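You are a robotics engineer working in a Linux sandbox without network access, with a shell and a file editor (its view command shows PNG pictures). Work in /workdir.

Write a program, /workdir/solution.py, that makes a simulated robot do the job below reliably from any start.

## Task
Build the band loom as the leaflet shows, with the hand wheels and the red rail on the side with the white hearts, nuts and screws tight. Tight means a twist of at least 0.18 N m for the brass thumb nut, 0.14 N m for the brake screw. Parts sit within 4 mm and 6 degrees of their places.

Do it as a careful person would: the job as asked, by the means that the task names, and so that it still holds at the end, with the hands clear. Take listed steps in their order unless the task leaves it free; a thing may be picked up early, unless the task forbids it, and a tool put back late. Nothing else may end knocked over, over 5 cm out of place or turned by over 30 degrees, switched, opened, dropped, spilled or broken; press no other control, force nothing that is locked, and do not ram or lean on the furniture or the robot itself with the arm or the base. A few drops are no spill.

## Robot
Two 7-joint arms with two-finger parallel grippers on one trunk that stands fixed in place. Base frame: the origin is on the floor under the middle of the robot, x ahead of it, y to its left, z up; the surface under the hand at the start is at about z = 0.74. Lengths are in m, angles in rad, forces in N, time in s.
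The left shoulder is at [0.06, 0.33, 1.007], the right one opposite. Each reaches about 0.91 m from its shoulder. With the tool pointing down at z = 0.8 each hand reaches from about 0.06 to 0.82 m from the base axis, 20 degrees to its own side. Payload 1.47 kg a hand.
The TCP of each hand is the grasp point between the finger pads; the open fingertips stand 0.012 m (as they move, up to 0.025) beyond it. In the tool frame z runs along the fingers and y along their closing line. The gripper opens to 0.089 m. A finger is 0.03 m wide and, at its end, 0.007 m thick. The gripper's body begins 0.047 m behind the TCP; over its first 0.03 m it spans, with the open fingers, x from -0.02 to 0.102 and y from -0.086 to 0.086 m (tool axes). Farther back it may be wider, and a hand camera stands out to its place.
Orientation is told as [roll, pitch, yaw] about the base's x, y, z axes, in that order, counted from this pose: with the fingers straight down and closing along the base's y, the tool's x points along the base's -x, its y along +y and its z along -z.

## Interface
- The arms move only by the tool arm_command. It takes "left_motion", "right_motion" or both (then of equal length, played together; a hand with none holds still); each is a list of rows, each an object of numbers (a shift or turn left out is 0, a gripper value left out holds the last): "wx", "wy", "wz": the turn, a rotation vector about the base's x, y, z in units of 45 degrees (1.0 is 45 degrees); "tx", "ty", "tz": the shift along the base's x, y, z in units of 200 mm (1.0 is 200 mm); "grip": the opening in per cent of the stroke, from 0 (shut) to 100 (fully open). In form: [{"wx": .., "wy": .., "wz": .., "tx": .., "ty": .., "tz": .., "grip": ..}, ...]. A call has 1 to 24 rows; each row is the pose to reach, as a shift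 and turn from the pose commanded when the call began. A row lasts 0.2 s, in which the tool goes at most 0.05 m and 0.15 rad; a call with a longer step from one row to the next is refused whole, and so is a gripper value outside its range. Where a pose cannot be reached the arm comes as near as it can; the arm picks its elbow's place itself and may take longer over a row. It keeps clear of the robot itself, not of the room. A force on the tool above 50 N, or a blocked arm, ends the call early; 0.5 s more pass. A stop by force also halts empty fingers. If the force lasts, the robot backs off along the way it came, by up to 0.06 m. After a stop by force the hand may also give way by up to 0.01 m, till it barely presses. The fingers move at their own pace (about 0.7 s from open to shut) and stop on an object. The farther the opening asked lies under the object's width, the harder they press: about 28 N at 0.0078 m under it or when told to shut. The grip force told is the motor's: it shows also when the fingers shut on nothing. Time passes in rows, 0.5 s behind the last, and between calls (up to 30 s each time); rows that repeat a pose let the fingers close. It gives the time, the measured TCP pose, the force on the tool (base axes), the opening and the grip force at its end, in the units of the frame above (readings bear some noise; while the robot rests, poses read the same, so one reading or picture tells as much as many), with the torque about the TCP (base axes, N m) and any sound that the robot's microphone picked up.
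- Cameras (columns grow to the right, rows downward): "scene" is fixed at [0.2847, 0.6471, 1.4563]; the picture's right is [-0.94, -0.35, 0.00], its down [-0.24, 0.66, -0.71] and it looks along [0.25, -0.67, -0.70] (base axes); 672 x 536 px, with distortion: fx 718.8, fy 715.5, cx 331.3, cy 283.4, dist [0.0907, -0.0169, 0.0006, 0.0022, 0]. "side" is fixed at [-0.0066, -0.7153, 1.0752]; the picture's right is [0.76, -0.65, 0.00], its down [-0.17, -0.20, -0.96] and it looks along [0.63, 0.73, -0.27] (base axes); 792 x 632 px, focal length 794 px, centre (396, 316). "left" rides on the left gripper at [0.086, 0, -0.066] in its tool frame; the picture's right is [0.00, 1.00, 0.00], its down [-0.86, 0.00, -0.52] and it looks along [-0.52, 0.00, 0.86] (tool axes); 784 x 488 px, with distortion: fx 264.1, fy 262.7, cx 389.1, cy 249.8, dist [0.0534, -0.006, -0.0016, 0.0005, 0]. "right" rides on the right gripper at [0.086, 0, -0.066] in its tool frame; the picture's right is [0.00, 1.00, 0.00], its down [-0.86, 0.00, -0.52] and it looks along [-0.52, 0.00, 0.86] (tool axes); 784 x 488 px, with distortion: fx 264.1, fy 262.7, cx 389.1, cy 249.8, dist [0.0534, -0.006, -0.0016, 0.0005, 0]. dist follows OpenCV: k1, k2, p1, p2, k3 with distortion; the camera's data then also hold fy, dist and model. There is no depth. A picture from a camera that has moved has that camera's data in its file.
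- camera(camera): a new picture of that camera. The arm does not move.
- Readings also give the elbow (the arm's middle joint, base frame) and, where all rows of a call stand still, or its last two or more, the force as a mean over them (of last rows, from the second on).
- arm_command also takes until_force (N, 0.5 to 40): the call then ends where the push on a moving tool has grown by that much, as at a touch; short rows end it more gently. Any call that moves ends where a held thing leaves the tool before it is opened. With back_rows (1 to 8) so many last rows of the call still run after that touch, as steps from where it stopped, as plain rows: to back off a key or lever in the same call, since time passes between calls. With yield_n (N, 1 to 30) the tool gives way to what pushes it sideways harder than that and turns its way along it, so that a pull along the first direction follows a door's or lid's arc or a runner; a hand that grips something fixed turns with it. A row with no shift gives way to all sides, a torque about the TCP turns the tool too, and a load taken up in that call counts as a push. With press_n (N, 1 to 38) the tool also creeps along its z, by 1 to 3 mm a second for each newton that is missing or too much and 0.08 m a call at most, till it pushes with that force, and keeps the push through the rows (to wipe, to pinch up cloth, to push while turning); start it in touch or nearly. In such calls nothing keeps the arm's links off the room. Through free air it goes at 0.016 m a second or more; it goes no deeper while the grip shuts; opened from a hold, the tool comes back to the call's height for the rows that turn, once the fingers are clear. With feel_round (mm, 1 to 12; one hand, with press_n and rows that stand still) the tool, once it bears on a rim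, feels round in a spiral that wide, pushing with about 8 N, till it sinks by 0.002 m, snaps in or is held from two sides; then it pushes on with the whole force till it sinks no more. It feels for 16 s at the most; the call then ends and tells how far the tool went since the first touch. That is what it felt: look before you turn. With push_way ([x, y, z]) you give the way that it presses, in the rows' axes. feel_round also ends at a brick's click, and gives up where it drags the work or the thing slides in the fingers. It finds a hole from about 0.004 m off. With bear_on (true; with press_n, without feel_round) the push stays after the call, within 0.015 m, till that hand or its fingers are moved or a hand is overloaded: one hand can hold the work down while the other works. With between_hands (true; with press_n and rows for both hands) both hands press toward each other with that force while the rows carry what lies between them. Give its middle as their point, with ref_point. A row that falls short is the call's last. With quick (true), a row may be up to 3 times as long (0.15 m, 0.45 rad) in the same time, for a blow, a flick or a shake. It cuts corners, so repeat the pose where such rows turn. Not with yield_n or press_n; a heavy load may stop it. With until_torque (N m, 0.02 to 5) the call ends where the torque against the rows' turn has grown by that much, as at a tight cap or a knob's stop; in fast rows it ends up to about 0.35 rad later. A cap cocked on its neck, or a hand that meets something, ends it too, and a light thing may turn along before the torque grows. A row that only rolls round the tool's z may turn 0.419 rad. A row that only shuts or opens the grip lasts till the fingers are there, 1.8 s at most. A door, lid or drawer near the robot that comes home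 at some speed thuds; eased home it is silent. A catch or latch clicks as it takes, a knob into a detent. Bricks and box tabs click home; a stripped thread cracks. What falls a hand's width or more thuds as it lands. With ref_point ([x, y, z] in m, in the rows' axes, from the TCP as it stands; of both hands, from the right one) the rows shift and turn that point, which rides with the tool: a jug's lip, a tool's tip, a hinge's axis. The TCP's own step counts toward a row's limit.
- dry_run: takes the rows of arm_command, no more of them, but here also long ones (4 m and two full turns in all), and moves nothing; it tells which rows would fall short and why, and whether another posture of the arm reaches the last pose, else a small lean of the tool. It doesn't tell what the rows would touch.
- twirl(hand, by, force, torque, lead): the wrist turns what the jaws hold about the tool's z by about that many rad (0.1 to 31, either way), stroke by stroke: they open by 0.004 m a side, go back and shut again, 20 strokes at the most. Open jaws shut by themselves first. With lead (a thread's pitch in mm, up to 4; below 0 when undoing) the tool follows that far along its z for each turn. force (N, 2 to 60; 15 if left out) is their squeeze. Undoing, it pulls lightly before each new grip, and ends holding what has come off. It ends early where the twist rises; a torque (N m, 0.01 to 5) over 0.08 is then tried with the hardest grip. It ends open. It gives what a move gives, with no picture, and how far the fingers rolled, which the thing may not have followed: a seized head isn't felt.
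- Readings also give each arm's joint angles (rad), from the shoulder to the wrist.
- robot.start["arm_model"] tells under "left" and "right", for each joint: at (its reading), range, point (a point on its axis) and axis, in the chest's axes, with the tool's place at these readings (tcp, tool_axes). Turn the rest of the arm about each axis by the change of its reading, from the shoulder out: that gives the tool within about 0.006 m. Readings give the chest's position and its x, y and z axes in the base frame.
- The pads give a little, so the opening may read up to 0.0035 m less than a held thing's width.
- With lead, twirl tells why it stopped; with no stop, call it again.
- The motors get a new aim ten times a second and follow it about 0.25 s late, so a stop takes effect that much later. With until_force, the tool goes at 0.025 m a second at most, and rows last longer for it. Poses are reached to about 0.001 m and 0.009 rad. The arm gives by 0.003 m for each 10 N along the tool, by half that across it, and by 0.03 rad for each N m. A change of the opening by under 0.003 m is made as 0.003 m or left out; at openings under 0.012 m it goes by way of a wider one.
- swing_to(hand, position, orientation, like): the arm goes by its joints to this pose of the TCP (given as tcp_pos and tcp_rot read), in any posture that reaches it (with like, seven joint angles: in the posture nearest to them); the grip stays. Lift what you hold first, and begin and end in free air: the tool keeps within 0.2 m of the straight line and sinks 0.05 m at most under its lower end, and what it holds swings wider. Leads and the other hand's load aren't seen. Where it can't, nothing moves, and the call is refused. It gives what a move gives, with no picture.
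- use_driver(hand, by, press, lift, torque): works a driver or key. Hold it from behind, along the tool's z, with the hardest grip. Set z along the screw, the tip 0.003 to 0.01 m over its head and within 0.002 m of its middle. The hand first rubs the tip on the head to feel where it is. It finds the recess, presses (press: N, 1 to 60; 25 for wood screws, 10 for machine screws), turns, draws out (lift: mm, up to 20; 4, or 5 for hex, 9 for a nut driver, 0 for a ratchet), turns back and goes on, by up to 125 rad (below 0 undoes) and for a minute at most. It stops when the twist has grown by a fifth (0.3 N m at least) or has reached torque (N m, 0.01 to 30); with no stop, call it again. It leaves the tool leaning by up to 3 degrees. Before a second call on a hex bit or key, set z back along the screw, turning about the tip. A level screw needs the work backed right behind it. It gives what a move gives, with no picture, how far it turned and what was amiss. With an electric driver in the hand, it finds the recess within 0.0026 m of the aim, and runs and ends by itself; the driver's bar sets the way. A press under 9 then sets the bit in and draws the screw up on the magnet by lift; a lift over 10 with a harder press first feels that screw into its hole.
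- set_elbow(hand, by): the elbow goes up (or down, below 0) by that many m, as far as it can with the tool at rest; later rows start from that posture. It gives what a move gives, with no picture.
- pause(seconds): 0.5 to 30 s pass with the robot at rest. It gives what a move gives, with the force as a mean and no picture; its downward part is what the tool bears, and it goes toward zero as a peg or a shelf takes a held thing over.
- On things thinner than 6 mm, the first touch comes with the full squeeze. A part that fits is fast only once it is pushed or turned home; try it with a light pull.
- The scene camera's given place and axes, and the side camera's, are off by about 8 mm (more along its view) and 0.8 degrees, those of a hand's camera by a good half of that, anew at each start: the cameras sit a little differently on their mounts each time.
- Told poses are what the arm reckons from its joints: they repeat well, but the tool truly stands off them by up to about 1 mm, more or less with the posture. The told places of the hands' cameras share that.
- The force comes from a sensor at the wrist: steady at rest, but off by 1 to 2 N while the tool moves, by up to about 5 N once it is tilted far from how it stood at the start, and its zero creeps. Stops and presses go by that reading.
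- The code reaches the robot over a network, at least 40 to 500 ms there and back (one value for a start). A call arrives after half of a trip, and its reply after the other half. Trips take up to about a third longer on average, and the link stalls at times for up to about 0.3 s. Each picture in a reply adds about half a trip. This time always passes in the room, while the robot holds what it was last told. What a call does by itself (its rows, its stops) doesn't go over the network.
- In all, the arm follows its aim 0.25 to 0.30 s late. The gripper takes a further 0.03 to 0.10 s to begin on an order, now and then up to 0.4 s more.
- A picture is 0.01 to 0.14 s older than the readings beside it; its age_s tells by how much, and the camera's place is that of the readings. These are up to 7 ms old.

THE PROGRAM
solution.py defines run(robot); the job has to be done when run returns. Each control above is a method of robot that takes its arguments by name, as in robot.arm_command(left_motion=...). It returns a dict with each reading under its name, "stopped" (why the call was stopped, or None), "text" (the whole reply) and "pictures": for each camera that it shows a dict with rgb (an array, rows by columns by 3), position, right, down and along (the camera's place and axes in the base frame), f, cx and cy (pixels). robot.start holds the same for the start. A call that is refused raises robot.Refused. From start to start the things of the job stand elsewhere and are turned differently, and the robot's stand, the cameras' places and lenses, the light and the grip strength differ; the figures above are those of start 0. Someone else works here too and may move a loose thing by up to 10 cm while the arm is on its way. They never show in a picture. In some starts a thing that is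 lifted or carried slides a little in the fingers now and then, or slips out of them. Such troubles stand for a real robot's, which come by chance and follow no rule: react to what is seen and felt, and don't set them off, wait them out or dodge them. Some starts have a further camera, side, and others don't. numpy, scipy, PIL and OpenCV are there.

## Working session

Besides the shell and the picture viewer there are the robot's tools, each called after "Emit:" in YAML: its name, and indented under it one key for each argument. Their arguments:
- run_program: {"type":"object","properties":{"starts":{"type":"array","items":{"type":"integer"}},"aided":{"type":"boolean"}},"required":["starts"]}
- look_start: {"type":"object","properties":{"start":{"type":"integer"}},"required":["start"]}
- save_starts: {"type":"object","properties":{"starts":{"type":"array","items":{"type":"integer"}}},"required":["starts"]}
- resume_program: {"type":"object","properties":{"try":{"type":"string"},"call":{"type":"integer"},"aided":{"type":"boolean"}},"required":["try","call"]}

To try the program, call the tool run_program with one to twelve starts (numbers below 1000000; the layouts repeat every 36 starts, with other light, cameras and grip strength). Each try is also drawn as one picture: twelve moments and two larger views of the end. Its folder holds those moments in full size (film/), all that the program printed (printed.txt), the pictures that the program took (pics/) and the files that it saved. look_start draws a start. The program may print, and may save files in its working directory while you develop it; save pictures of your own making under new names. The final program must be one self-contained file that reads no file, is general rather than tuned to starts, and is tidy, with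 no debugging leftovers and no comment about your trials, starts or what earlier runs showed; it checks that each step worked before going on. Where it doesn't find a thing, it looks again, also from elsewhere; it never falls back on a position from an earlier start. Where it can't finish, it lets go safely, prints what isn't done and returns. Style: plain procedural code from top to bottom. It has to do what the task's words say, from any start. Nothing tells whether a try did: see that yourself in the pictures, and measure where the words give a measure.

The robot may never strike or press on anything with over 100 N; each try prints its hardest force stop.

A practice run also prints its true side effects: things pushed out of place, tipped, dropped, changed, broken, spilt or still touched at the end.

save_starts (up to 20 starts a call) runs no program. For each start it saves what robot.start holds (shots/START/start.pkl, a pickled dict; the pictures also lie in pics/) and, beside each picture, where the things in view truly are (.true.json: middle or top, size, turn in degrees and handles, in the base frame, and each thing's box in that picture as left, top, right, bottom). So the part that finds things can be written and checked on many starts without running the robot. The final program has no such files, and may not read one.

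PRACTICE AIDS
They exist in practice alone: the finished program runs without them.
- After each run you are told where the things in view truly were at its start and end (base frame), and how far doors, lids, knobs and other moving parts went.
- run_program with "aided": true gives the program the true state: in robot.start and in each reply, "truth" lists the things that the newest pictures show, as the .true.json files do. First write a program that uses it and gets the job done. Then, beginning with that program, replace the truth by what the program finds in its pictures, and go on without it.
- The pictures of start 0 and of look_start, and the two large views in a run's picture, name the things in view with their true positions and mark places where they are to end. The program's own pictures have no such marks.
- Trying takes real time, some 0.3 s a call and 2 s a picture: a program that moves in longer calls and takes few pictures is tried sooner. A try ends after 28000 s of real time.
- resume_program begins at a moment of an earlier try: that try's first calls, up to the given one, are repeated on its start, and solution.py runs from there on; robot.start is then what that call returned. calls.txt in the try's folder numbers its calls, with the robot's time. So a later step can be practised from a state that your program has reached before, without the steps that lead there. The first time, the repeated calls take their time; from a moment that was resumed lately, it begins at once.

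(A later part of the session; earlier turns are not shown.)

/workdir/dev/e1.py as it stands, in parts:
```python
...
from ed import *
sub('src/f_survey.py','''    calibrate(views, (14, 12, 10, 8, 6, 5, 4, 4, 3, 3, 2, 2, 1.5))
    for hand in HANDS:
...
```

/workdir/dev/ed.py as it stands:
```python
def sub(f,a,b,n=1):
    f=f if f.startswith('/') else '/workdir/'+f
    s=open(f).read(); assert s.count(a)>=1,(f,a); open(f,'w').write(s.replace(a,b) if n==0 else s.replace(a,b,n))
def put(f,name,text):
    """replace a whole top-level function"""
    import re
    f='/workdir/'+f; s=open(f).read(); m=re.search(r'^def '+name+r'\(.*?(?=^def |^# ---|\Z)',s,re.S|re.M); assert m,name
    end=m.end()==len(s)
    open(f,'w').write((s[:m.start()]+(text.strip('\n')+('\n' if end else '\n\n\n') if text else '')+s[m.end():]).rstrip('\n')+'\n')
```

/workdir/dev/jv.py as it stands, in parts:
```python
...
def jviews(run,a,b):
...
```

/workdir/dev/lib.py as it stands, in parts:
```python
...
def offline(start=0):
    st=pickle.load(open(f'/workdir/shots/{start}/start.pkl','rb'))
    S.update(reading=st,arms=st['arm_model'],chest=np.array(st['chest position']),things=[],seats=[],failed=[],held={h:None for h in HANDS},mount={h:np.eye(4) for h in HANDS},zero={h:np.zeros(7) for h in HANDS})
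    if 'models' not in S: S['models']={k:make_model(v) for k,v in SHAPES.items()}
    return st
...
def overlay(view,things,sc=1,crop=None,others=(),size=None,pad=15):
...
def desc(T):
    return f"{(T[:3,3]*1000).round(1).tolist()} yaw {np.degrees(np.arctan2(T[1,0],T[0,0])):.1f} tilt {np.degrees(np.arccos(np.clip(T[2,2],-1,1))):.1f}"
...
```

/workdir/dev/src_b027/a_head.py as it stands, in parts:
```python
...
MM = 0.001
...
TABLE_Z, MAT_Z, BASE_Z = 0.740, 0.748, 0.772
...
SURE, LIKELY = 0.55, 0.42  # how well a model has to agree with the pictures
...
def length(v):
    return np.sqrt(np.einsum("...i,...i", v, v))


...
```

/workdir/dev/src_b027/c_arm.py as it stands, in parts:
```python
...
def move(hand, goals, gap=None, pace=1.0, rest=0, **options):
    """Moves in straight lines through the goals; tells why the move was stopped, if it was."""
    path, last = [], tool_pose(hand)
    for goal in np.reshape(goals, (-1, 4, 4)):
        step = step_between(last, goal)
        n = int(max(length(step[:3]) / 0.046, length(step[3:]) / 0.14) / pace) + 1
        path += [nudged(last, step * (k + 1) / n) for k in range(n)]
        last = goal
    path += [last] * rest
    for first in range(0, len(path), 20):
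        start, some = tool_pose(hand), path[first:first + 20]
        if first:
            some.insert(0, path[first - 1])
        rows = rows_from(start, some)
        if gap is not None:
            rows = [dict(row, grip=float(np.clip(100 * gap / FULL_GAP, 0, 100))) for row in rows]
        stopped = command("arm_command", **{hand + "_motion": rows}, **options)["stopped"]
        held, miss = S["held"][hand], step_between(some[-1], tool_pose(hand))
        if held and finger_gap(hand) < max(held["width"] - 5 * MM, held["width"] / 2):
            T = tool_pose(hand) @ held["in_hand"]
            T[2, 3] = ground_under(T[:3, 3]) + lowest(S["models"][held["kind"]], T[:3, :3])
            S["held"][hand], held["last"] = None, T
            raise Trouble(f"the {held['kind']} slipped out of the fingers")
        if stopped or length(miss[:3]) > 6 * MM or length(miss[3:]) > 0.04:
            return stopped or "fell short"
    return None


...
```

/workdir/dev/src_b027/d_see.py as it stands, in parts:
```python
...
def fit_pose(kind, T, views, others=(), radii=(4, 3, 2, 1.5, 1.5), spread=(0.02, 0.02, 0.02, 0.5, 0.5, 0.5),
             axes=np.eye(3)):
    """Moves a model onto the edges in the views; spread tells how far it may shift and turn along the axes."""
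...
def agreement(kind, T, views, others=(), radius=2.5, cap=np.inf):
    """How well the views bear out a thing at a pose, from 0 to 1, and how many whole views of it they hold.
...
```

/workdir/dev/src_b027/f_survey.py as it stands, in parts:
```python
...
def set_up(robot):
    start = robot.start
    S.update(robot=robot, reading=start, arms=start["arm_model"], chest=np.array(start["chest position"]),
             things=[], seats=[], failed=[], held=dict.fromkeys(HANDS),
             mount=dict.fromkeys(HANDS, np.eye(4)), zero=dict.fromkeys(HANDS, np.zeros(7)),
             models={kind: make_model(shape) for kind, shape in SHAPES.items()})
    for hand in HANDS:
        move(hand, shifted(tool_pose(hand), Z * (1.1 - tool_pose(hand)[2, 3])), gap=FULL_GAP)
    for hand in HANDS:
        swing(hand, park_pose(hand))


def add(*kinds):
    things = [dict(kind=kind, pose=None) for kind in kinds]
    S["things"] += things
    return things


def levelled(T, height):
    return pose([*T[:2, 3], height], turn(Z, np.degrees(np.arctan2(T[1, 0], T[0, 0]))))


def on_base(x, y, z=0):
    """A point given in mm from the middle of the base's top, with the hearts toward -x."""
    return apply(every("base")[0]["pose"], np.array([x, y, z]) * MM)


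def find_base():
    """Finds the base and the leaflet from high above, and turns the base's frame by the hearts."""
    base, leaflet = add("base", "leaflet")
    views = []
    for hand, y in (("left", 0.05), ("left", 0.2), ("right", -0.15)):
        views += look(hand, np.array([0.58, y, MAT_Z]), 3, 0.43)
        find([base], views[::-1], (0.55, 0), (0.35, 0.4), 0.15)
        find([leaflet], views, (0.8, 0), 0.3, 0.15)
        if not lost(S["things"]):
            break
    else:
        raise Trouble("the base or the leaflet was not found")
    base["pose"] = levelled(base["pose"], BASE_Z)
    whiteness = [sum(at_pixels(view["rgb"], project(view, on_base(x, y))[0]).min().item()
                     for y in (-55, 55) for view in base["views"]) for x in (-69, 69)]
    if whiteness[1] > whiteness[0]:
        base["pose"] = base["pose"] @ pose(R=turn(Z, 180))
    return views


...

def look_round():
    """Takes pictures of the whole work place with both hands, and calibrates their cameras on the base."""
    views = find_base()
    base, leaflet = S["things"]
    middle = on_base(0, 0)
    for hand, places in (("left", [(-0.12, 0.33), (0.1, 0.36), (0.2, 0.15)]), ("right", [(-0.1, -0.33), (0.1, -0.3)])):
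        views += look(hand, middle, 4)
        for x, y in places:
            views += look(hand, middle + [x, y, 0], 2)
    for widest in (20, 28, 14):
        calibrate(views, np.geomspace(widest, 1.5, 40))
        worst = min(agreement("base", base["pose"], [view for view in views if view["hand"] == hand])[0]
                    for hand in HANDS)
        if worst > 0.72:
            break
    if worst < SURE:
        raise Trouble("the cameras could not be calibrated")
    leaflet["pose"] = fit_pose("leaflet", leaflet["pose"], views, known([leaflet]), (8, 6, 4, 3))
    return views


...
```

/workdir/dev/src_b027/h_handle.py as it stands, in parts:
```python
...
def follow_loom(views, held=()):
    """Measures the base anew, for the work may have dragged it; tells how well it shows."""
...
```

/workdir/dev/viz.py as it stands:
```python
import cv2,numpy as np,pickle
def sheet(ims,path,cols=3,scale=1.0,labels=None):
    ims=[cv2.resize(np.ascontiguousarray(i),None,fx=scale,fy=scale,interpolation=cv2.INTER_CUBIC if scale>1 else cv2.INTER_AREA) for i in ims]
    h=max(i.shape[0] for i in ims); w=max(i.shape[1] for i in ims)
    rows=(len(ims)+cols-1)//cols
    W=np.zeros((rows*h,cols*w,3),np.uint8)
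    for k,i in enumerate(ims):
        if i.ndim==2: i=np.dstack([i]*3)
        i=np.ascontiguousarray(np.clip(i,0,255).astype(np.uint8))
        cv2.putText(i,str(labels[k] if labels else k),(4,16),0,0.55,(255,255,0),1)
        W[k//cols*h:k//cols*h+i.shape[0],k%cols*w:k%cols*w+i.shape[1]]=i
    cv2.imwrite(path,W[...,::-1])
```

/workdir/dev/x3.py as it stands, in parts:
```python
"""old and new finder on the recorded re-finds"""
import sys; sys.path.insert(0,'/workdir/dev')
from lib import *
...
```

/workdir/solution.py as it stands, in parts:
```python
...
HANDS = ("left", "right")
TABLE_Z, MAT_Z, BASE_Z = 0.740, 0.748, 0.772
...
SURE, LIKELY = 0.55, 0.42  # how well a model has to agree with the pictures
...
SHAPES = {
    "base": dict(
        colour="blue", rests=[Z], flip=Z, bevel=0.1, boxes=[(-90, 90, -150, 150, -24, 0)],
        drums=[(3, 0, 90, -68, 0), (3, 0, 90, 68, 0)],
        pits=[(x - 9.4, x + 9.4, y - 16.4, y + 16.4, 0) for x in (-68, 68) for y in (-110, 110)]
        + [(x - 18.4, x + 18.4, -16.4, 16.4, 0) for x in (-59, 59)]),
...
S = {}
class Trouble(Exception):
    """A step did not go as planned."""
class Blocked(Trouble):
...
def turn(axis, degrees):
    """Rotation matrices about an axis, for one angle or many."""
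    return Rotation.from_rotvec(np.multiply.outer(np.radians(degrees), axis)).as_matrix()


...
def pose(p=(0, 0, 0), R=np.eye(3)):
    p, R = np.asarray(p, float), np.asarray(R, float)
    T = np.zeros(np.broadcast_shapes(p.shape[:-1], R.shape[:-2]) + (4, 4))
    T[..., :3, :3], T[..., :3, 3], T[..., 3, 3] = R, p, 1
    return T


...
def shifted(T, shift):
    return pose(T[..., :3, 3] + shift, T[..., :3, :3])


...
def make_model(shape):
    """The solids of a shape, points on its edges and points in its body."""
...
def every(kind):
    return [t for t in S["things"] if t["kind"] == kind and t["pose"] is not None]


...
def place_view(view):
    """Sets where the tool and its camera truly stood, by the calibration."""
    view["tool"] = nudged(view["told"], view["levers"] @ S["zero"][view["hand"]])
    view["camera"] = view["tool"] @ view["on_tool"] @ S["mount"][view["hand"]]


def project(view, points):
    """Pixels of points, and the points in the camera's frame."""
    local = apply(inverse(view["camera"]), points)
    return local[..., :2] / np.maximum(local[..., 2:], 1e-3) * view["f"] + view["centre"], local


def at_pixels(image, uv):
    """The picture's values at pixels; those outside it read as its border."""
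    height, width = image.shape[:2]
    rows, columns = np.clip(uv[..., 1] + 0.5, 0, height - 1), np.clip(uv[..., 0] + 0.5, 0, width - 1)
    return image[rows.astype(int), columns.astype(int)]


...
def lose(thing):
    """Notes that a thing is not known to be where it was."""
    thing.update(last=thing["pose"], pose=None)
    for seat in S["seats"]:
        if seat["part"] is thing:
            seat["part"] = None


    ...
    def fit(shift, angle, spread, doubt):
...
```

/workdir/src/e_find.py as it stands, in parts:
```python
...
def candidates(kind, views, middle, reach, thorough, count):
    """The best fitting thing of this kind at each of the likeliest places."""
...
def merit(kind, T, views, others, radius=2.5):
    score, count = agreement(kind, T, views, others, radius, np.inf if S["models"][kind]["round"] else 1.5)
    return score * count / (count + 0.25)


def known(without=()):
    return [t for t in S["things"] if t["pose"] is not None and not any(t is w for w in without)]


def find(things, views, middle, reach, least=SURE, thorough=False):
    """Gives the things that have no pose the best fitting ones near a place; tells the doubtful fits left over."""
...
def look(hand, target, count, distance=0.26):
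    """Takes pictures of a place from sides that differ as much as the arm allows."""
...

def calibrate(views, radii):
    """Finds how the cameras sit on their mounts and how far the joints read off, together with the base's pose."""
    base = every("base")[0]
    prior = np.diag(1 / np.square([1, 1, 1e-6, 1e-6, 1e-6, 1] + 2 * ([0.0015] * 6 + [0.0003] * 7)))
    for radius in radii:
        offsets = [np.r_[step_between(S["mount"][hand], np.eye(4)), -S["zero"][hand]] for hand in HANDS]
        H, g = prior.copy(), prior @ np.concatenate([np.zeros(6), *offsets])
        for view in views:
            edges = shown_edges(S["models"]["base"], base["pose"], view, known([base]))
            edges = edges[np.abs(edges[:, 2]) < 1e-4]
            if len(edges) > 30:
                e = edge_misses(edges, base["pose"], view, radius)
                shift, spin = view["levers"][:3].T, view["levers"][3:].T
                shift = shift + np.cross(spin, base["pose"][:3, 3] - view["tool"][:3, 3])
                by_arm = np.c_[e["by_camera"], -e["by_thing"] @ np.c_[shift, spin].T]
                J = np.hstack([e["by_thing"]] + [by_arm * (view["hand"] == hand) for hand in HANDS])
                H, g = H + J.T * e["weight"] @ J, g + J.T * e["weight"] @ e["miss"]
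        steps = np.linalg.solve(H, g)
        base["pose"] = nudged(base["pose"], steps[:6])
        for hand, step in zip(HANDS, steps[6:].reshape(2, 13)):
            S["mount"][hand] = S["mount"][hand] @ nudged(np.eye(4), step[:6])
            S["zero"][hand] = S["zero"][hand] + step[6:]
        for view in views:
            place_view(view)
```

View /workdir/runs/028_start2045/film.png

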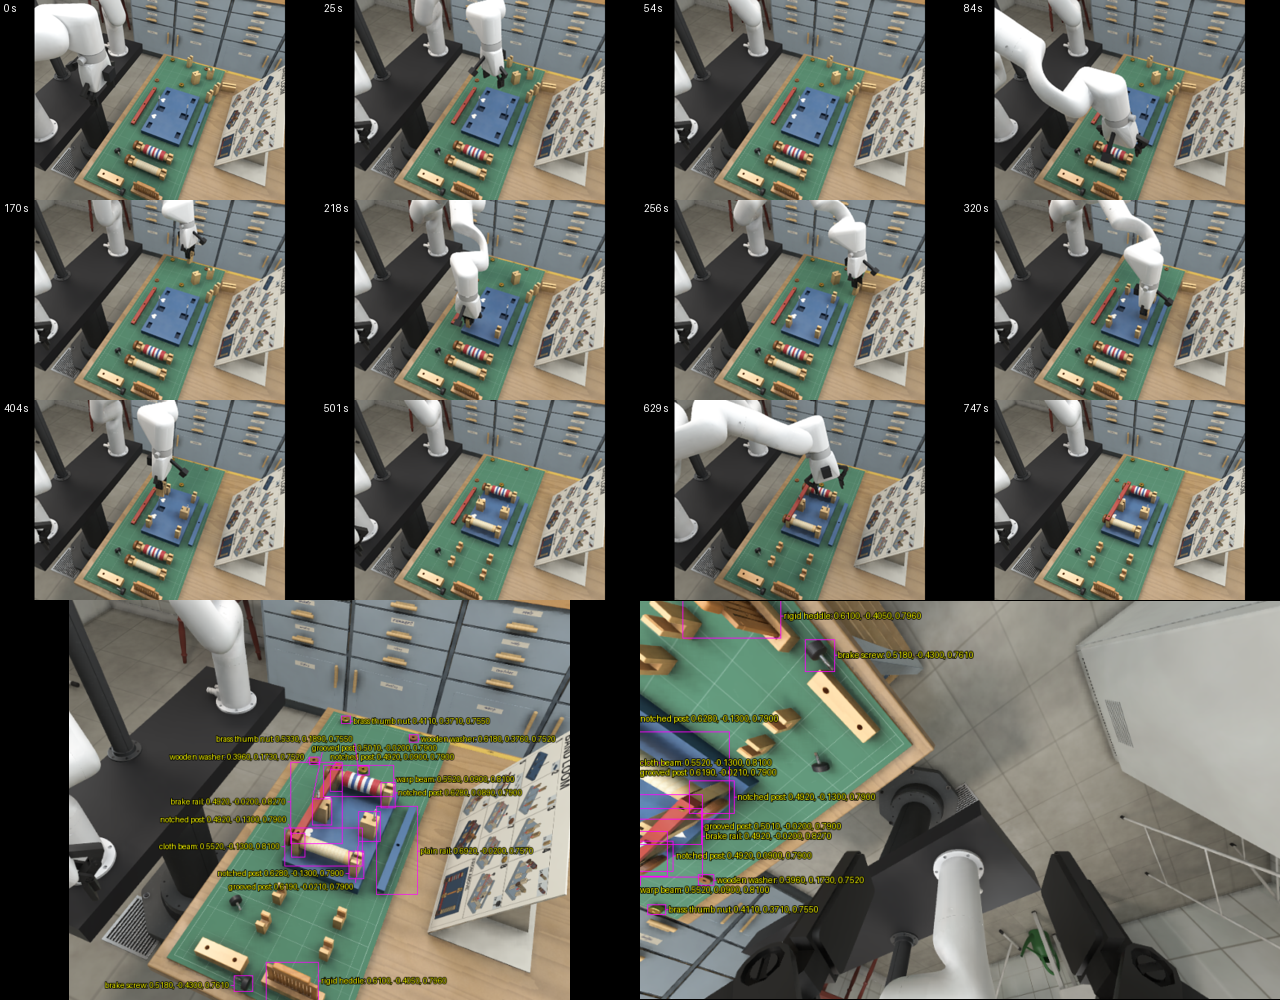

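```bash
cd /workdir && cat > dev/x4.py <<'E'
from jv import *
import viz
run=sys.argv[1]
offline(); views=jviews(run,1,70); print([ (v['k'],v['hand'][0]) for v in views])
base,leaflet=add('base','leaflet')
find([base],views[:3][::-1],(0.55,0),(0.35,0.4),0.15)
cs=candidates('leaflet',views[:3],(0.8,0),0.3,False,3)
print([(round(float(c['merit']),2),desc(c['pose'])) for c in cs])
find([leaflet],views[:3],(0.8,0),0.3,0.15)
print([(t['kind'],desc(t['pose']),round(t['merit'],2)) for t in known()])
base['pose']=levelled(base['pose'],BASE_Z)
calibrate(views,np.geomspace(20,1.5,40))
leaflet["pose"] = fit_pose("leaflet", leaflet["pose"], views, known([leaflet]), (8, 6, 4, 3))
print(desc(leaflet['pose']),agreement('leaflet',leaflet['pose'],views))
sheet([overlay(v,known(),1.2) for v in views[:3]+views[11:14]],'/workdir/pics/a.png',cols=2,scale=0.75)
E
cd dev && python3 x4.py 028_start2045; grep -h "have leaflet" ../runs/020_start173/log.txt
```

```text
[(8, 'l'), (10, 'l'), (13, 'l'), (16, 'l'), (18, 'l'), (21, 'l'), (23, 'l'), (26, 'l'), (28, 'l'), (31, 'l'), (33, 'l'), (37, 'r'), (40, 'r'), (44, 'r'), (46, 'r'), (49, 'r'), (51, 'r'), (54, 'r'), (56, 'r'), (59, 'r'), (61, 'r'), (65, 'r'), (69, 'l')]
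[(0.23, '[714.6, -48.7, 761.3] yaw -0.4 tilt 30.0'), (0.39, '[715.6, -0.6, 760.0] yaw -0.4 tilt 30.0'), (0.33, '[820.0, 19.5, 759.8] yaw 0.3 tilt 30.0')]
[('base', '[560.8, -23.8, 767.5] yaw 0.0 tilt 0.7', np.float64(0.29)), ('leaflet', '[715.6, -0.6, 760.0] yaw -0.4 tilt 30.0', np.float64(0.39))]
[714.6, -1.7, 763.9] yaw -0.3 tilt 30.9 (np.float64(0.20396671636206362), np.float64(6.970849138184574))
[ 581  102]   have leaflet [809.7, 18.6, 755.8] yaw 1.0 tilt 29.9 0.72
```

View /workdir/pics/a.png

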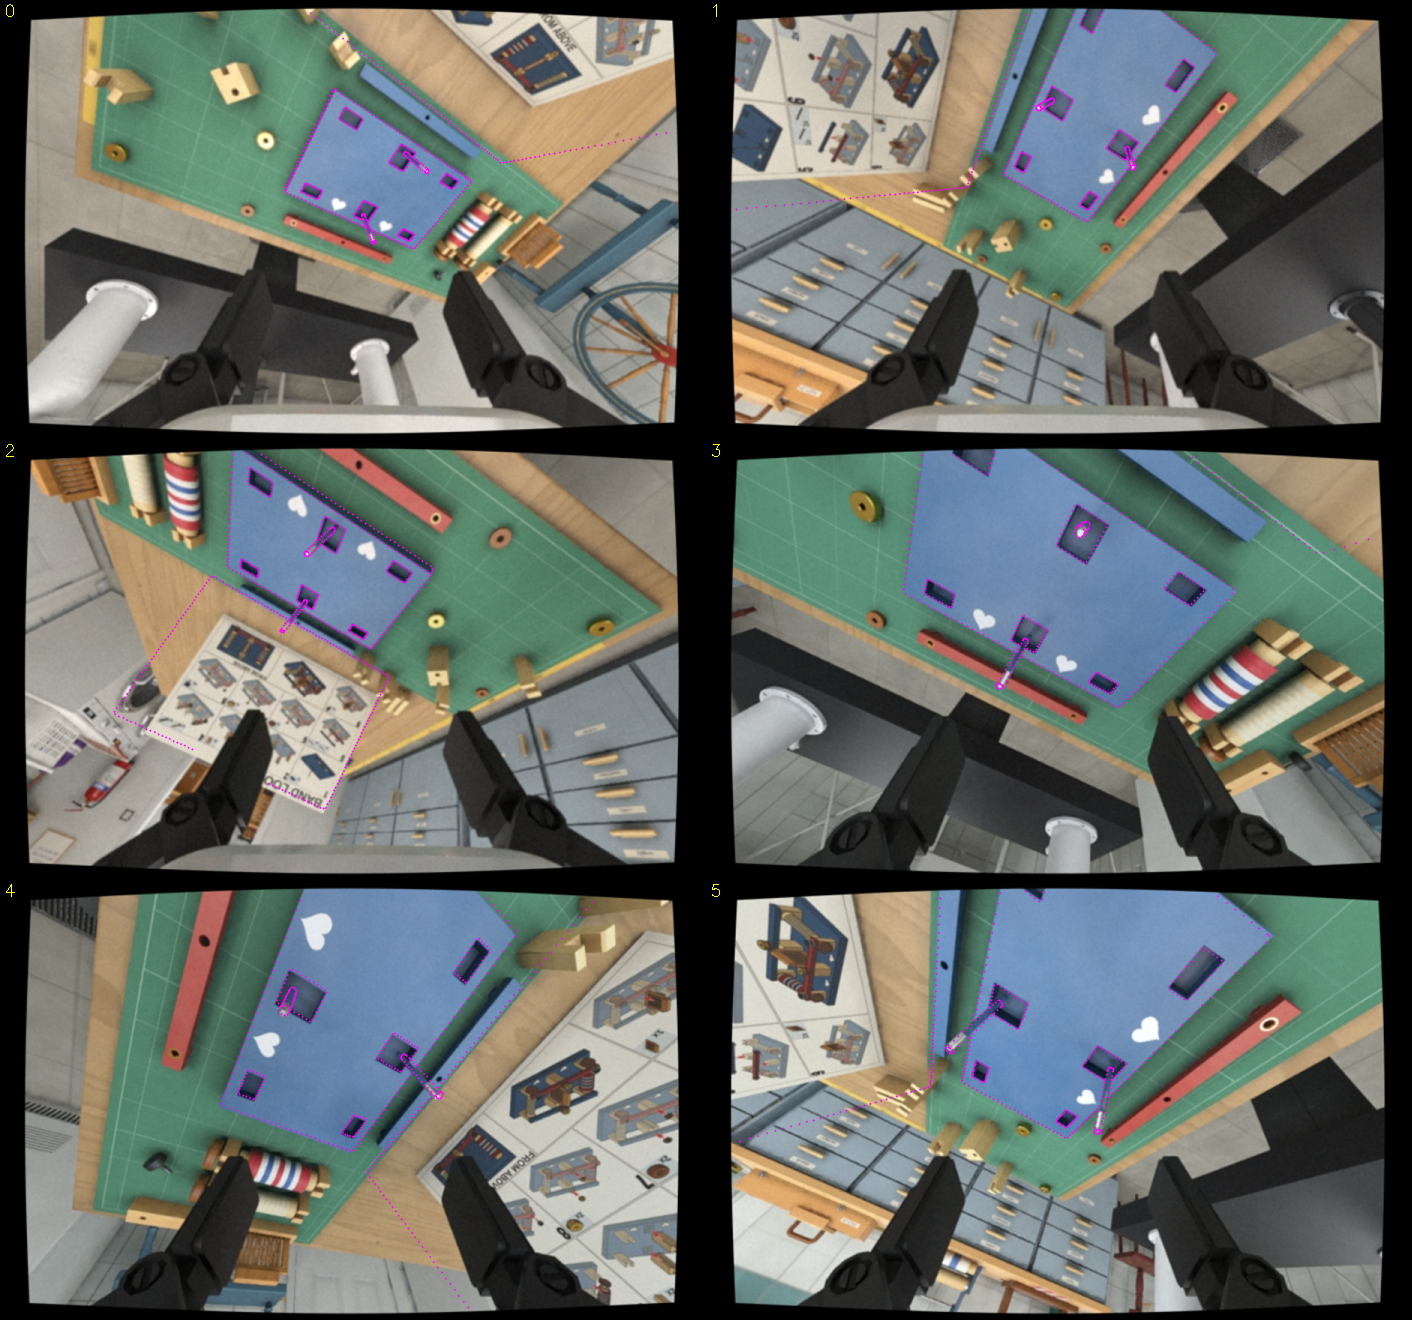

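```bash
cd /workdir && cat > dev/x5.py <<'E'
from jv import *
def show(cs): return ' '.join('%.2f@%d,%d,%d'%(c['merit'],*(c['pose'][:2,3]*1000),np.degrees(np.arctan2(c['pose'][1,0],c['pose'][0,0]))) for c in sorted(cs,key=lambda c:-c['merit'])[:2])
for run in sys.argv[1:]:
    offline(); views=jviews(run,1,75)[:21]
    base,leaflet=add('base','leaflet')
    find([base],views[:3][::-1],(0.55,0),(0.35,0.4),0.15)
    if base['pose'] is None: print(run,'no base'); continue
    m=base['merit']; a=candidates('leaflet',views[:3],(0.8,0),0.3,False,3)
    base['pose']=levelled(base['pose'],BASE_Z)
    calibrate(views[:3],np.geomspace(20,1.5,40)); g=agreement('base',base['pose'],views[:3])[0]
    b=candidates('leaflet',views[:3],(0.8,0),0.3,False,3)
    calibrate(views,np.geomspace(20,1.5,40))
    c=candidates('leaflet',views,(0.8,0),0.3,False,3)
    d=[]
    for x in a+c:
        T=fit_pose('leaflet',x['pose'],views,known(),(8,6,4,3)); d.append(dict(pose=T,merit=merit('leaflet',T,views,known())))
    best=max(d,key=lambda x:x['merit']); d=[best]+[x for x in d if length(x['pose'][:3,3]-best['pose'][:3,3])>0.025]
    print(run[4:],'base %.2f>%.2f'%(m,g),'|',show(a),'|',show(b),'|',show(c),'|',show(d),flush=True)
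E
cd dev; export OMP_NUM_THREADS=1 OPENBLAS_NUM_THREADS=1; L=($(ls ../runs | grep '^02[678]_')); timeout 570 python3 x5.py ${L[@]:0:16} > /tmp/o1.txt 2>&1 & timeout 570 python3 x5.py ${L[@]:16} > /tmp/o2.txt 2>&1; wait; cat /tmp/o1.txt /tmp/o2.txt
```

```text
start1000 base 0.40>0.84 | 0.50@844,-8,15 0.37@856,-118,17 | 0.62@828,-2,12 0.28@727,68,0 | 0.66@832,-4,12 0.13@726,-57,0 | 0.67@832,-4,12 0.39@856,-112,16
start1003 base 0.39>0.82 | 0.70@790,-74,-4 0.30@884,-126,-4 | 0.74@791,-79,-4 0.48@782,-191,-4 | 0.77@791,-79,-4 0.14@716,-201,0 | 0.85@791,-80,-4 0.21@884,-127,-4
start1009 base 0.66>0.85 | 0.74@820,-92,7 0.26@792,68,7 | 0.75@817,-93,7 0.27@726,62,0 | 0.77@818,-96,7 0.16@714,105,0 | 0.82@818,-96,7 0.33@797,65,7
start1012 base 0.36>0.80 | 0.57@703,-6,-9 0.37@680,-120,-5 | 0.71@696,-10,-8 0.34@662,-218,-10 | 0.60@701,-12,-8 0.25@703,36,-8 | 0.66@700,-12,-8 0.42@682,-120,-6
start1016 base 0.23>0.83 | 0.52@812,-89,-2 0.37@896,-196,176 | 0.56@810,-82,-1 0.37@798,-187,-4 | 0.70@809,-82,-3 0.42@798,-192,-3 | 0.64@809,-82,-3 0.46@799,-192,-3
start1019 base 0.45>0.84 | 0.59@767,-5,4 0.39@918,36,4 | 0.72@756,0,4 0.43@758,-13,9 | 0.67@755,1,4 0.31@947,-67,1 | 0.78@755,2,4 0.30@944,-68,2
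start1022 base 0.43>0.80 | 0.57@847,-70,9 0.41@865,-181,9 | 0.58@850,-66,9 0.32@778,-21,0 | 0.58@862,-173,9 0.27@877,-23,-3 | 0.59@844,-68,9 0.50@861,-173,9
start1026 base 0.24>0.74 | 0.52@719,57,1 0.37@721,77,-4 | 0.76@712,59,0 0.41@712,-48,0 | 0.70@716,58,0 0.46@712,-49,0 | 0.71@716,58,0 0.52@712,-49,0
start1029 base 0.48>0.83 | 0.48@715,-13,5 0.37@717,-119,4 | 0.73@711,-8,3 0.43@712,-117,3 | 0.77@711,-7,4 0.53@719,-118,4 | 0.83@711,-7,4 0.54@719,-118,4
start1033 base 0.57>0.85 | 0.55@777,-119,8 0.30@715,-50,0 | 0.58@780,-116,7 0.28@720,-112,-2 | 0.74@776,-113,7 0.58@791,-223,7 | 0.80@776,-113,7 0.63@791,-223,7
start2016 base 0.50>0.81 | 0.61@764,-40,-7 0.43@750,-153,-7 | 0.73@761,-42,-7 0.49@747,-149,-7 | 0.75@765,-44,-7 0.13@676,-256,0 | 0.82@761,-43,-7 0.49@748,-151,-6
start2018 base 0.78>0.89 | 0.78@653,-10,0 0.49@651,-119,0 | 0.78@652,-10,0 0.47@651,-122,0 | 0.56@658,-13,0 0.53@653,-122,-1 | 0.69@653,-12,0 0.54@651,-119,0
start2019 base 0.56>0.88 | 0.54@797,-85,2 0.44@793,-191,1 | 0.50@794,-84,4 0.45@793,-195,0 | 0.69@795,-82,1 0.50@790,-192,0 | 0.71@794,-84,1 0.56@792,-192,1
start2021 base 0.50>0.89 | 0.59@929,102,-9 0.25@810,248,-179 | 0.72@927,110,-10 0.41@826,127,0 | 0.64@935,111,-9 0.24@825,144,0 | 0.61@932,110,-9 0.23@826,144,0
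start2022 base 0.49>0.77 | 0.55@693,186,0 0.24@908,219,92 | 0.63@695,184,0 0.24@910,218,92 | 0.68@694,185,0 0.30@693,295,0 | 0.78@694,184,0 0.42@694,295,0
start2023 base 0.41>0.87 | 0.47@833,31,15 0.44@1004,107,10 | 0.73@828,40,10 0.48@1013,108,9 | 0.71@832,40,9 0.16@726,0,0 | 0.67@832,39,9 0.26@1003,107,9
start2025 base 0.42>0.83 | 0.52@765,140,-8 0.28@875,107,160 | 0.72@755,137,-8 0.29@888,112,160 | 0.59@759,135,-8 0.20@675,-197,0 | 0.57@759,135,-8 0.22@873,106,160
start2026 base 0.64>0.87 | 0.68@812,-141,1 0.54@809,-248,0 | 0.67@813,-139,0 0.21@726,-48,0 | 0.77@811,-140,0 0.21@808,-215,0 | 0.74@812,-140,0 0.61@810,-248,1
start2028 base 0.36>0.84 | 0.44@750,123,0 0.31@967,96,-176 | 0.43@756,126,0 0.41@912,125,3 | 0.58@753,108,3 0.47@760,-1,3 | 0.55@752,108,3 0.45@760,-1,3
start2029 base 0.58>0.89 | 0.56@673,84,-2 0.49@1058,134,-3 | 0.71@669,82,-2 0.22@805,100,-93 | 0.62@674,87,-2 0.22@566,-60,0 | 0.65@671,84,-2 0.23@772,-151,72
start2031 base 0.41>0.85 | 0.77@811,71,-8 0.41@793,-32,-9 | 0.74@812,76,-9 0.21@991,71,172 | 0.66@812,78,-9 0.55@811,76,-8 | 0.71@812,77,-9 0.47@795,-29,-8
start2025 base 0.39>0.82 | 0.46@763,142,-10 0.32@875,113,160 | 0.68@755,137,-8 0.32@890,111,161 | 0.61@759,136,-8 0.16@676,220,0 | 0.57@759,135,-8 0.22@875,115,160
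start2032 base 0.40>0.85 | 0.54@856,-65,0 0.28@853,-175,-3 | 0.62@847,-66,0 0.34@858,-83,6 | 0.66@850,-66,0 0.29@856,-278,0 | 0.76@850,-66,0 0.30@851,-174,-2
start2033 base 0.43>0.85 | 0.51@869,-5,5 0.29@863,-113,5 | 0.72@861,-7,5 0.39@869,-119,5 | 0.53@873,-115,5 0.50@866,-14,7 | 0.61@867,-7,5 0.47@871,-116,5
start2035 base 0.40>0.81 | 0.66@822,131,-6 0.37@1002,88,-7 | 0.75@823,127,-7 0.48@809,15,-7 | 0.78@823,131,-6 0.44@824,108,-3 | 0.83@823,130,-6 0.54@811,22,-6
start2036 base 0.51>0.86 | 0.61@802,56,6 0.28@767,183,-170 | 0.67@793,60,6 0.25@1059,167,4 | 0.68@796,60,7 0.37@981,40,7 | 0.64@795,60,7 0.32@982,41,7
start2038 base 0.39>0.83 | 0.51@829,32,-6 0.33@1070,171,-112 | 0.68@829,35,-6 0.34@726,63,0 | 0.76@831,36,-6 0.25@725,206,0 | 0.76@828,37,-6 0.23@726,89,0
start2039 base 0.21>0.83 | 0.64@859,-73,-3 0.25@775,-41,0 | 0.68@862,-65,-3 0.16@779,154,0 | 0.71@863,-63,-3 0.47@856,-173,-3 | 0.77@863,-63,-3 0.48@857,-172,-3
start2040 base 0.39>0.87 | 0.74@671,39,-9 0.48@826,-53,-9 | 0.79@666,41,-9 0.19@855,89,152 | 0.61@671,41,-8 0.30@670,71,-8 | 0.73@671,41,-8 0.34@670,70,-8
start2042 base 0.35>0.82 | 0.65@879,148,-10 0.29@904,120,109 | 0.76@871,146,-10 0.28@1037,222,115 | 0.70@876,142,-10 0.19@762,99,179 | 0.66@877,142,-10 0.21@1027,87,152
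start2043 base 0.48>0.82 | 0.68@663,18,-3 0.65@662,18,-2 | 0.74@659,23,-2 0.48@653,-85,-3 | 0.68@664,22,-2 0.29@626,-7,0 | 0.65@663,22,-2 0.46@657,-85,-2
start2045 base 0.29>0.82 | 0.39@715,0,0 0.33@819,19,0 | 0.43@813,15,2 0.36@807,126,1 | 0.72@808,19,0 0.21@726,-244,0 | 0.82@809,19,1 0.23@714,-48,0
```

```bash
cd /workdir && cat > dev/x6.py <<'E'
"""when did the base move?"""
from jv import *
run=sys.argv[1]
offline(); views=jviews(run,1,75)[:21]; base,=add('base')
find([base],views[:3][::-1],(0.55,0),(0.35,0.4),0.15); base['pose']=levelled(base['pose'],BASE_Z)
calibrate(views,np.geomspace(20,1.5,40)); print(desc(base['pose'])); last=base['pose']
for a in range(76,700,40):
  for v in jviews(run,a,a+39):
    if length(v['camera'][:2,3]-base['pose'][:2,3])>0.22: continue
    s=follow_loom([v])
    if s>SURE and length(base['pose'][:3,3]-last[:3,3])>1.5*MM: print(v['k'],v['hand'],round(s,2),desc(base['pose']),'before:',k0); last=base['pose']
    if s>SURE: k0=v['k']
E
cd dev; python3 x6.py 028_start2042; awk 'NR>=45 && NR<=175' ../runs/028_start2042/calls.txt | sed 's/arm_command/a/; s/ s / /' | tr '\n' ';'
```

```text
[609.6, 79.3, 772.0] yaw -0.1 tilt 0.0
127 right 0.79 [616.5, 66.5, 772.0] yaw -1.9 tilt 0.0 before: 115
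45 88.6 camera;46 91.8 a;47 91.9 camera;48 95.7 a;49 95.8 camera;50 128.3 a;51 128.4 camera;52 132.8 a;53 132.9 camera;54 137.6 a;55 141.7 a;56 141.8 camera;57 147.5 a;58 150.9 a;59 151.0 camera;60 152.2 a;61 155.1 a;62 156.4 a;63 158.2 a;64 162.1 a;65 162.2 camera;66 164.2 a;67 168.8 a;68 170.8 a;69 172.3 a;70 173.4 a;71 174.8 a;72 174.9 camera;73 179.8 a;74 179.9 camera;75 181.1 a;76 183.7 a;77 185.0 a;78 186.8 a;79 190.5 a;80 190.6 camera;81 192.5 a;82 195.7 a;83 199.3 a;84 200.6 a;85 201.9 a;86 203.4 a;87 203.5 camera;88 209.0 a;89 210.0 a;90 214.8 a;91 217.1 a;92 217.2 camera;93 218.4 a;94 221.1 a;95 222.7 a;96 224.5 a;97 226.8 a;98 227.9 a;99 228.8 a;100 230.8 a;101 233.5 a;102 234.6 a;103 234.7 camera;104 238.4 a;105 238.5 camera;106 242.9 a;107 243.0 camera;108 243.7 camera;109 249.3 a;110 254.2 a;111 255.9 a;112 255.9 camera;113 259.1 a;114 260.4 a;115 261.4 a;116 262.9 a;117 263.0 camera;118 265.4 a;119 265.5 camera;120 269.5 a;121 269.6 camera;122 273.8 a;123 273.9 camera;124 279.9 a;125 281.3 a;126 286.1 a;127 287.7 a;128 287.8 camera;129 289.0 a;130 291.7 a;131 293.0 a;132 294.8 a;133 299.1 a;134 299.2 camera;135 301.0 a;136 301.1 camera;137 303.1 a;138 306.5 a;139 307.8 a;140 309.1 a;141 310.9 a;142 312.4 a;143 313.6 a;144 315.2 a;145 316.4 a;146 317.6 a;147 321.8 a;148 323.2 a;149 324.2 a;150 325.7 a;151 325.8 camera;152 331.2 a;153 331.3 camera;154 332.5 a;155 335.1 a;156 336.1 a;157 338.0 a;158 342.7 a;159 344.0 a;160 344.1 camera;161 347.8 a;162 349.2 a;163 350.2 a;164 351.7 a;165 351.8 camera;166 361.8 a;167 363.9 a;168 368.6 a;169 369.6 a;170 369.7 camera;171 370.9 a;172 373.6 a;173 375.2 a;174 377.0 a;175 378.6 set_elbow;
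```

View /workdir/runs/028_start2042/film.png

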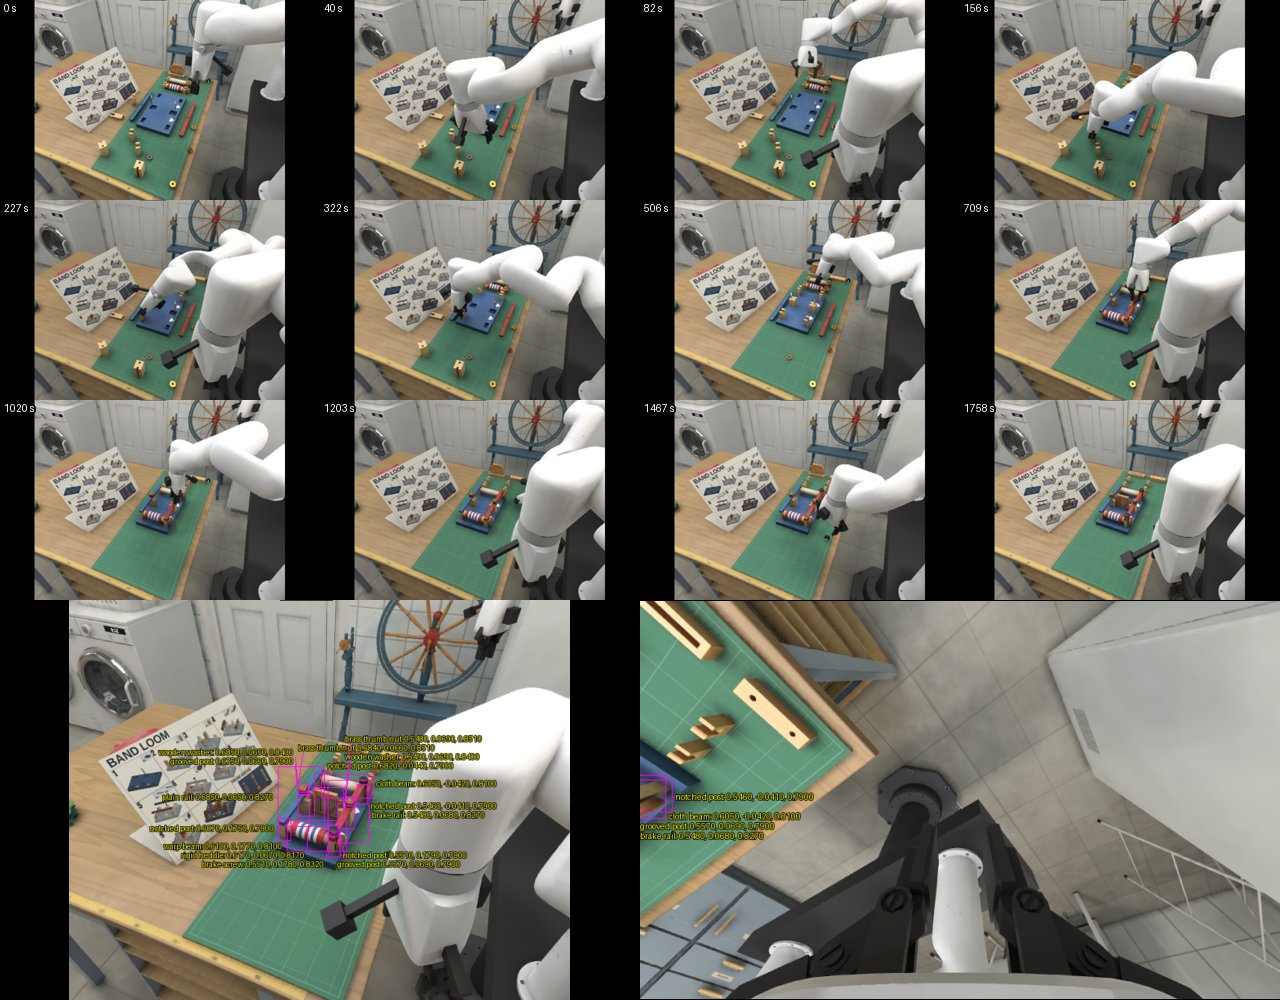

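```bash
cd /workdir && rm -rf dev/src_b028 && cp -r src dev/src_b028 && cp solution.py dev/final_b028.py && sed -n '/^def find_base/,/^def find_mat/p;/^def look_round/,/^def look_closer/p' src/f_survey.py | grep -n "log(" ; python3 - <<'E'
import sys; sys.path.insert(0,'/workdir/dev')
from ed import *
put('src/f_survey.py','find_base','''
def calibrated(views):
    """Calibrates the cameras on the base; tells how well it then shows to the hand that sees it less well."""
    base = every("base")[0]
    base["pose"] = levelled(base["pose"], BASE_Z)
    for widest in (20, 28, 14):
        calibrate(views, np.geomspace(widest, 1.5, 40))
        worst = min(agreement("base", base["pose"], [view for view in views if view["hand"] == hand])[0]
                    for hand in {view["hand"] for view in views})
        if worst > 0.72:
            break
    return worst


def find_leaflet(leaflet, views):
    """Gives the leaflet its best pose and tells its merit; its printed frames mimic its edges, so slides are tried."""
    lose(leaflet)
    poses, fits = [c["pose"] for c in candidates("leaflet", views, (0.8, 0), 0.3, False, 3)], [(0, None)]
    for _ in range(2):
        poses = [fit_pose("leaflet", T, views, known(), (8, 6, 4, 3)) for T in poses]
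        fits += [(merit("leaflet", T, views, known()), T) for T in poses]
        score, T = max(fits, key=lambda fit: fit[0])
        poses = shifted(T, np.outer(np.arange(-0.12, 0.13, 0.012), T[:3, 1])) if score else []
    leaflet["pose"] = T
    return score


def find_base():
    """Finds the base and the leaflet from high above, and turns the base's frame by the hearts."""
    base, leaflet = add("base", "leaflet")
    views = []
    for hand, y, least in (("left", 0.05, 0.5), ("left", 0.2, LIKELY), ("right", -0.15, 0.25)):
        views += look(hand, np.array([0.58, y, MAT_Z]), 3, 0.43)
        find([base], views[::-1], (0.55, 0), (0.35, 0.4), 0.15)
        if base["pose"] is None or calibrated(views) < SURE:
            base["pose"] = None
            reset_calibration(views)
        elif find_leaflet(leaflet, views) > least:
            break
    else:
        raise Trouble("the base or the leaflet was not found")
    whiteness = [sum(at_pixels(view["rgb"], project(view, on_base(x, y))[0]).min().item()
                     for y in (-55, 55) for view in views) for x in (-69, 69)]
    if whiteness[1] > whiteness[0]:
        base["pose"] = base["pose"] @ pose(R=turn(Z, 180))
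    return views
''')
put('src/f_survey.py','look_round','''
def look_round():
    """Takes pictures of the whole work place with both hands, and calibrates their cameras on the base."""
    views = find_base()
    middle = on_base(0, 0)
    for hand, places in (("left", [(-0.12, 0.33), (0.1, 0.36), (0.2, 0.15)]), ("right", [(-0.1, -0.33), (0.1, -0.3)])):
        views += look(hand, middle, 4)
        for x, y in places:
            views += look(hand, middle + [x, y, 0], 2)
    if calibrated(views) < SURE:
        raise Trouble("the cameras could not be calibrated")
    find_leaflet(every("leaflet")[0], views)
    return views
''')
sub('src/f_survey.py','''             things=[], seats=[], failed=[], held=dict.fromkeys(HANDS),
             mount=dict.fromkeys(HANDS, np.eye(4)), zero=dict.fromkeys(HANDS, np.zeros(7)),
             models={kind: make_model(shape) for kind, shape in SHAPES.items()})
''','''             things=[], seats=[], failed=[], held=dict.fromkeys(HANDS),
             models={kind: make_model(shape) for kind, shape in SHAPES.items()})
    reset_calibration([])
''')
sub('src/e_find.py','''def calibrate(views, radii):''','''def reset_calibration(views):
    S.update(mount=dict.fromkeys(HANDS, np.eye(4)), zero=dict.fromkeys(HANDS, np.zeros(7)))
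    for view in views:
        place_view(view)


def calibrate(views, radii):''')
E
grep -n '"last"' src/*.py
```

```text
src/c_arm.py:67:    placed = [(t["kind"], t.get("last") if t["pose"] is None else t["pose"]) for t in S["things"]
src/c_arm.py:148:            S["held"][hand], held["last"] = None, T
src/e_find.py:206:    sets = [thing["last"][None] for thing in lost(S["things"]) if thing["kind"] == kind and "last" in thing]
src/e_find.py:273:    T, last, mat = thing["pose"], thing.get("last"), every("mat")[0]
src/g_plan.py:202:    kind, T, around = thing["kind"], thing["last"], obstacles([thing])
src/h_handle.py:26:    parts += [(part["kind"], part["last"]) for part in lost(S["things"])]
src/h_handle.py:100:    last = thing["last"][:3, 3].copy()
src/h_handle.py:108:    stayed = length(thing["pose"][:3, 3] - thing["last"][:3, 3]) < 4 * MM
src/h_handle.py:330:    if thing["kind"] in HOLDERS and any(length(holder["pose"][:2, 3] - thing["last"][:2, 3]) < 0.01
src/h_handle.py:332:        spots.append(make_spot(mat, inverse(mat["pose"]) @ thing["last"], 0.018))
src/i_task.py:28:    missing = [thing["last"][:3, 3] for thing in lost(S["things"])]
```

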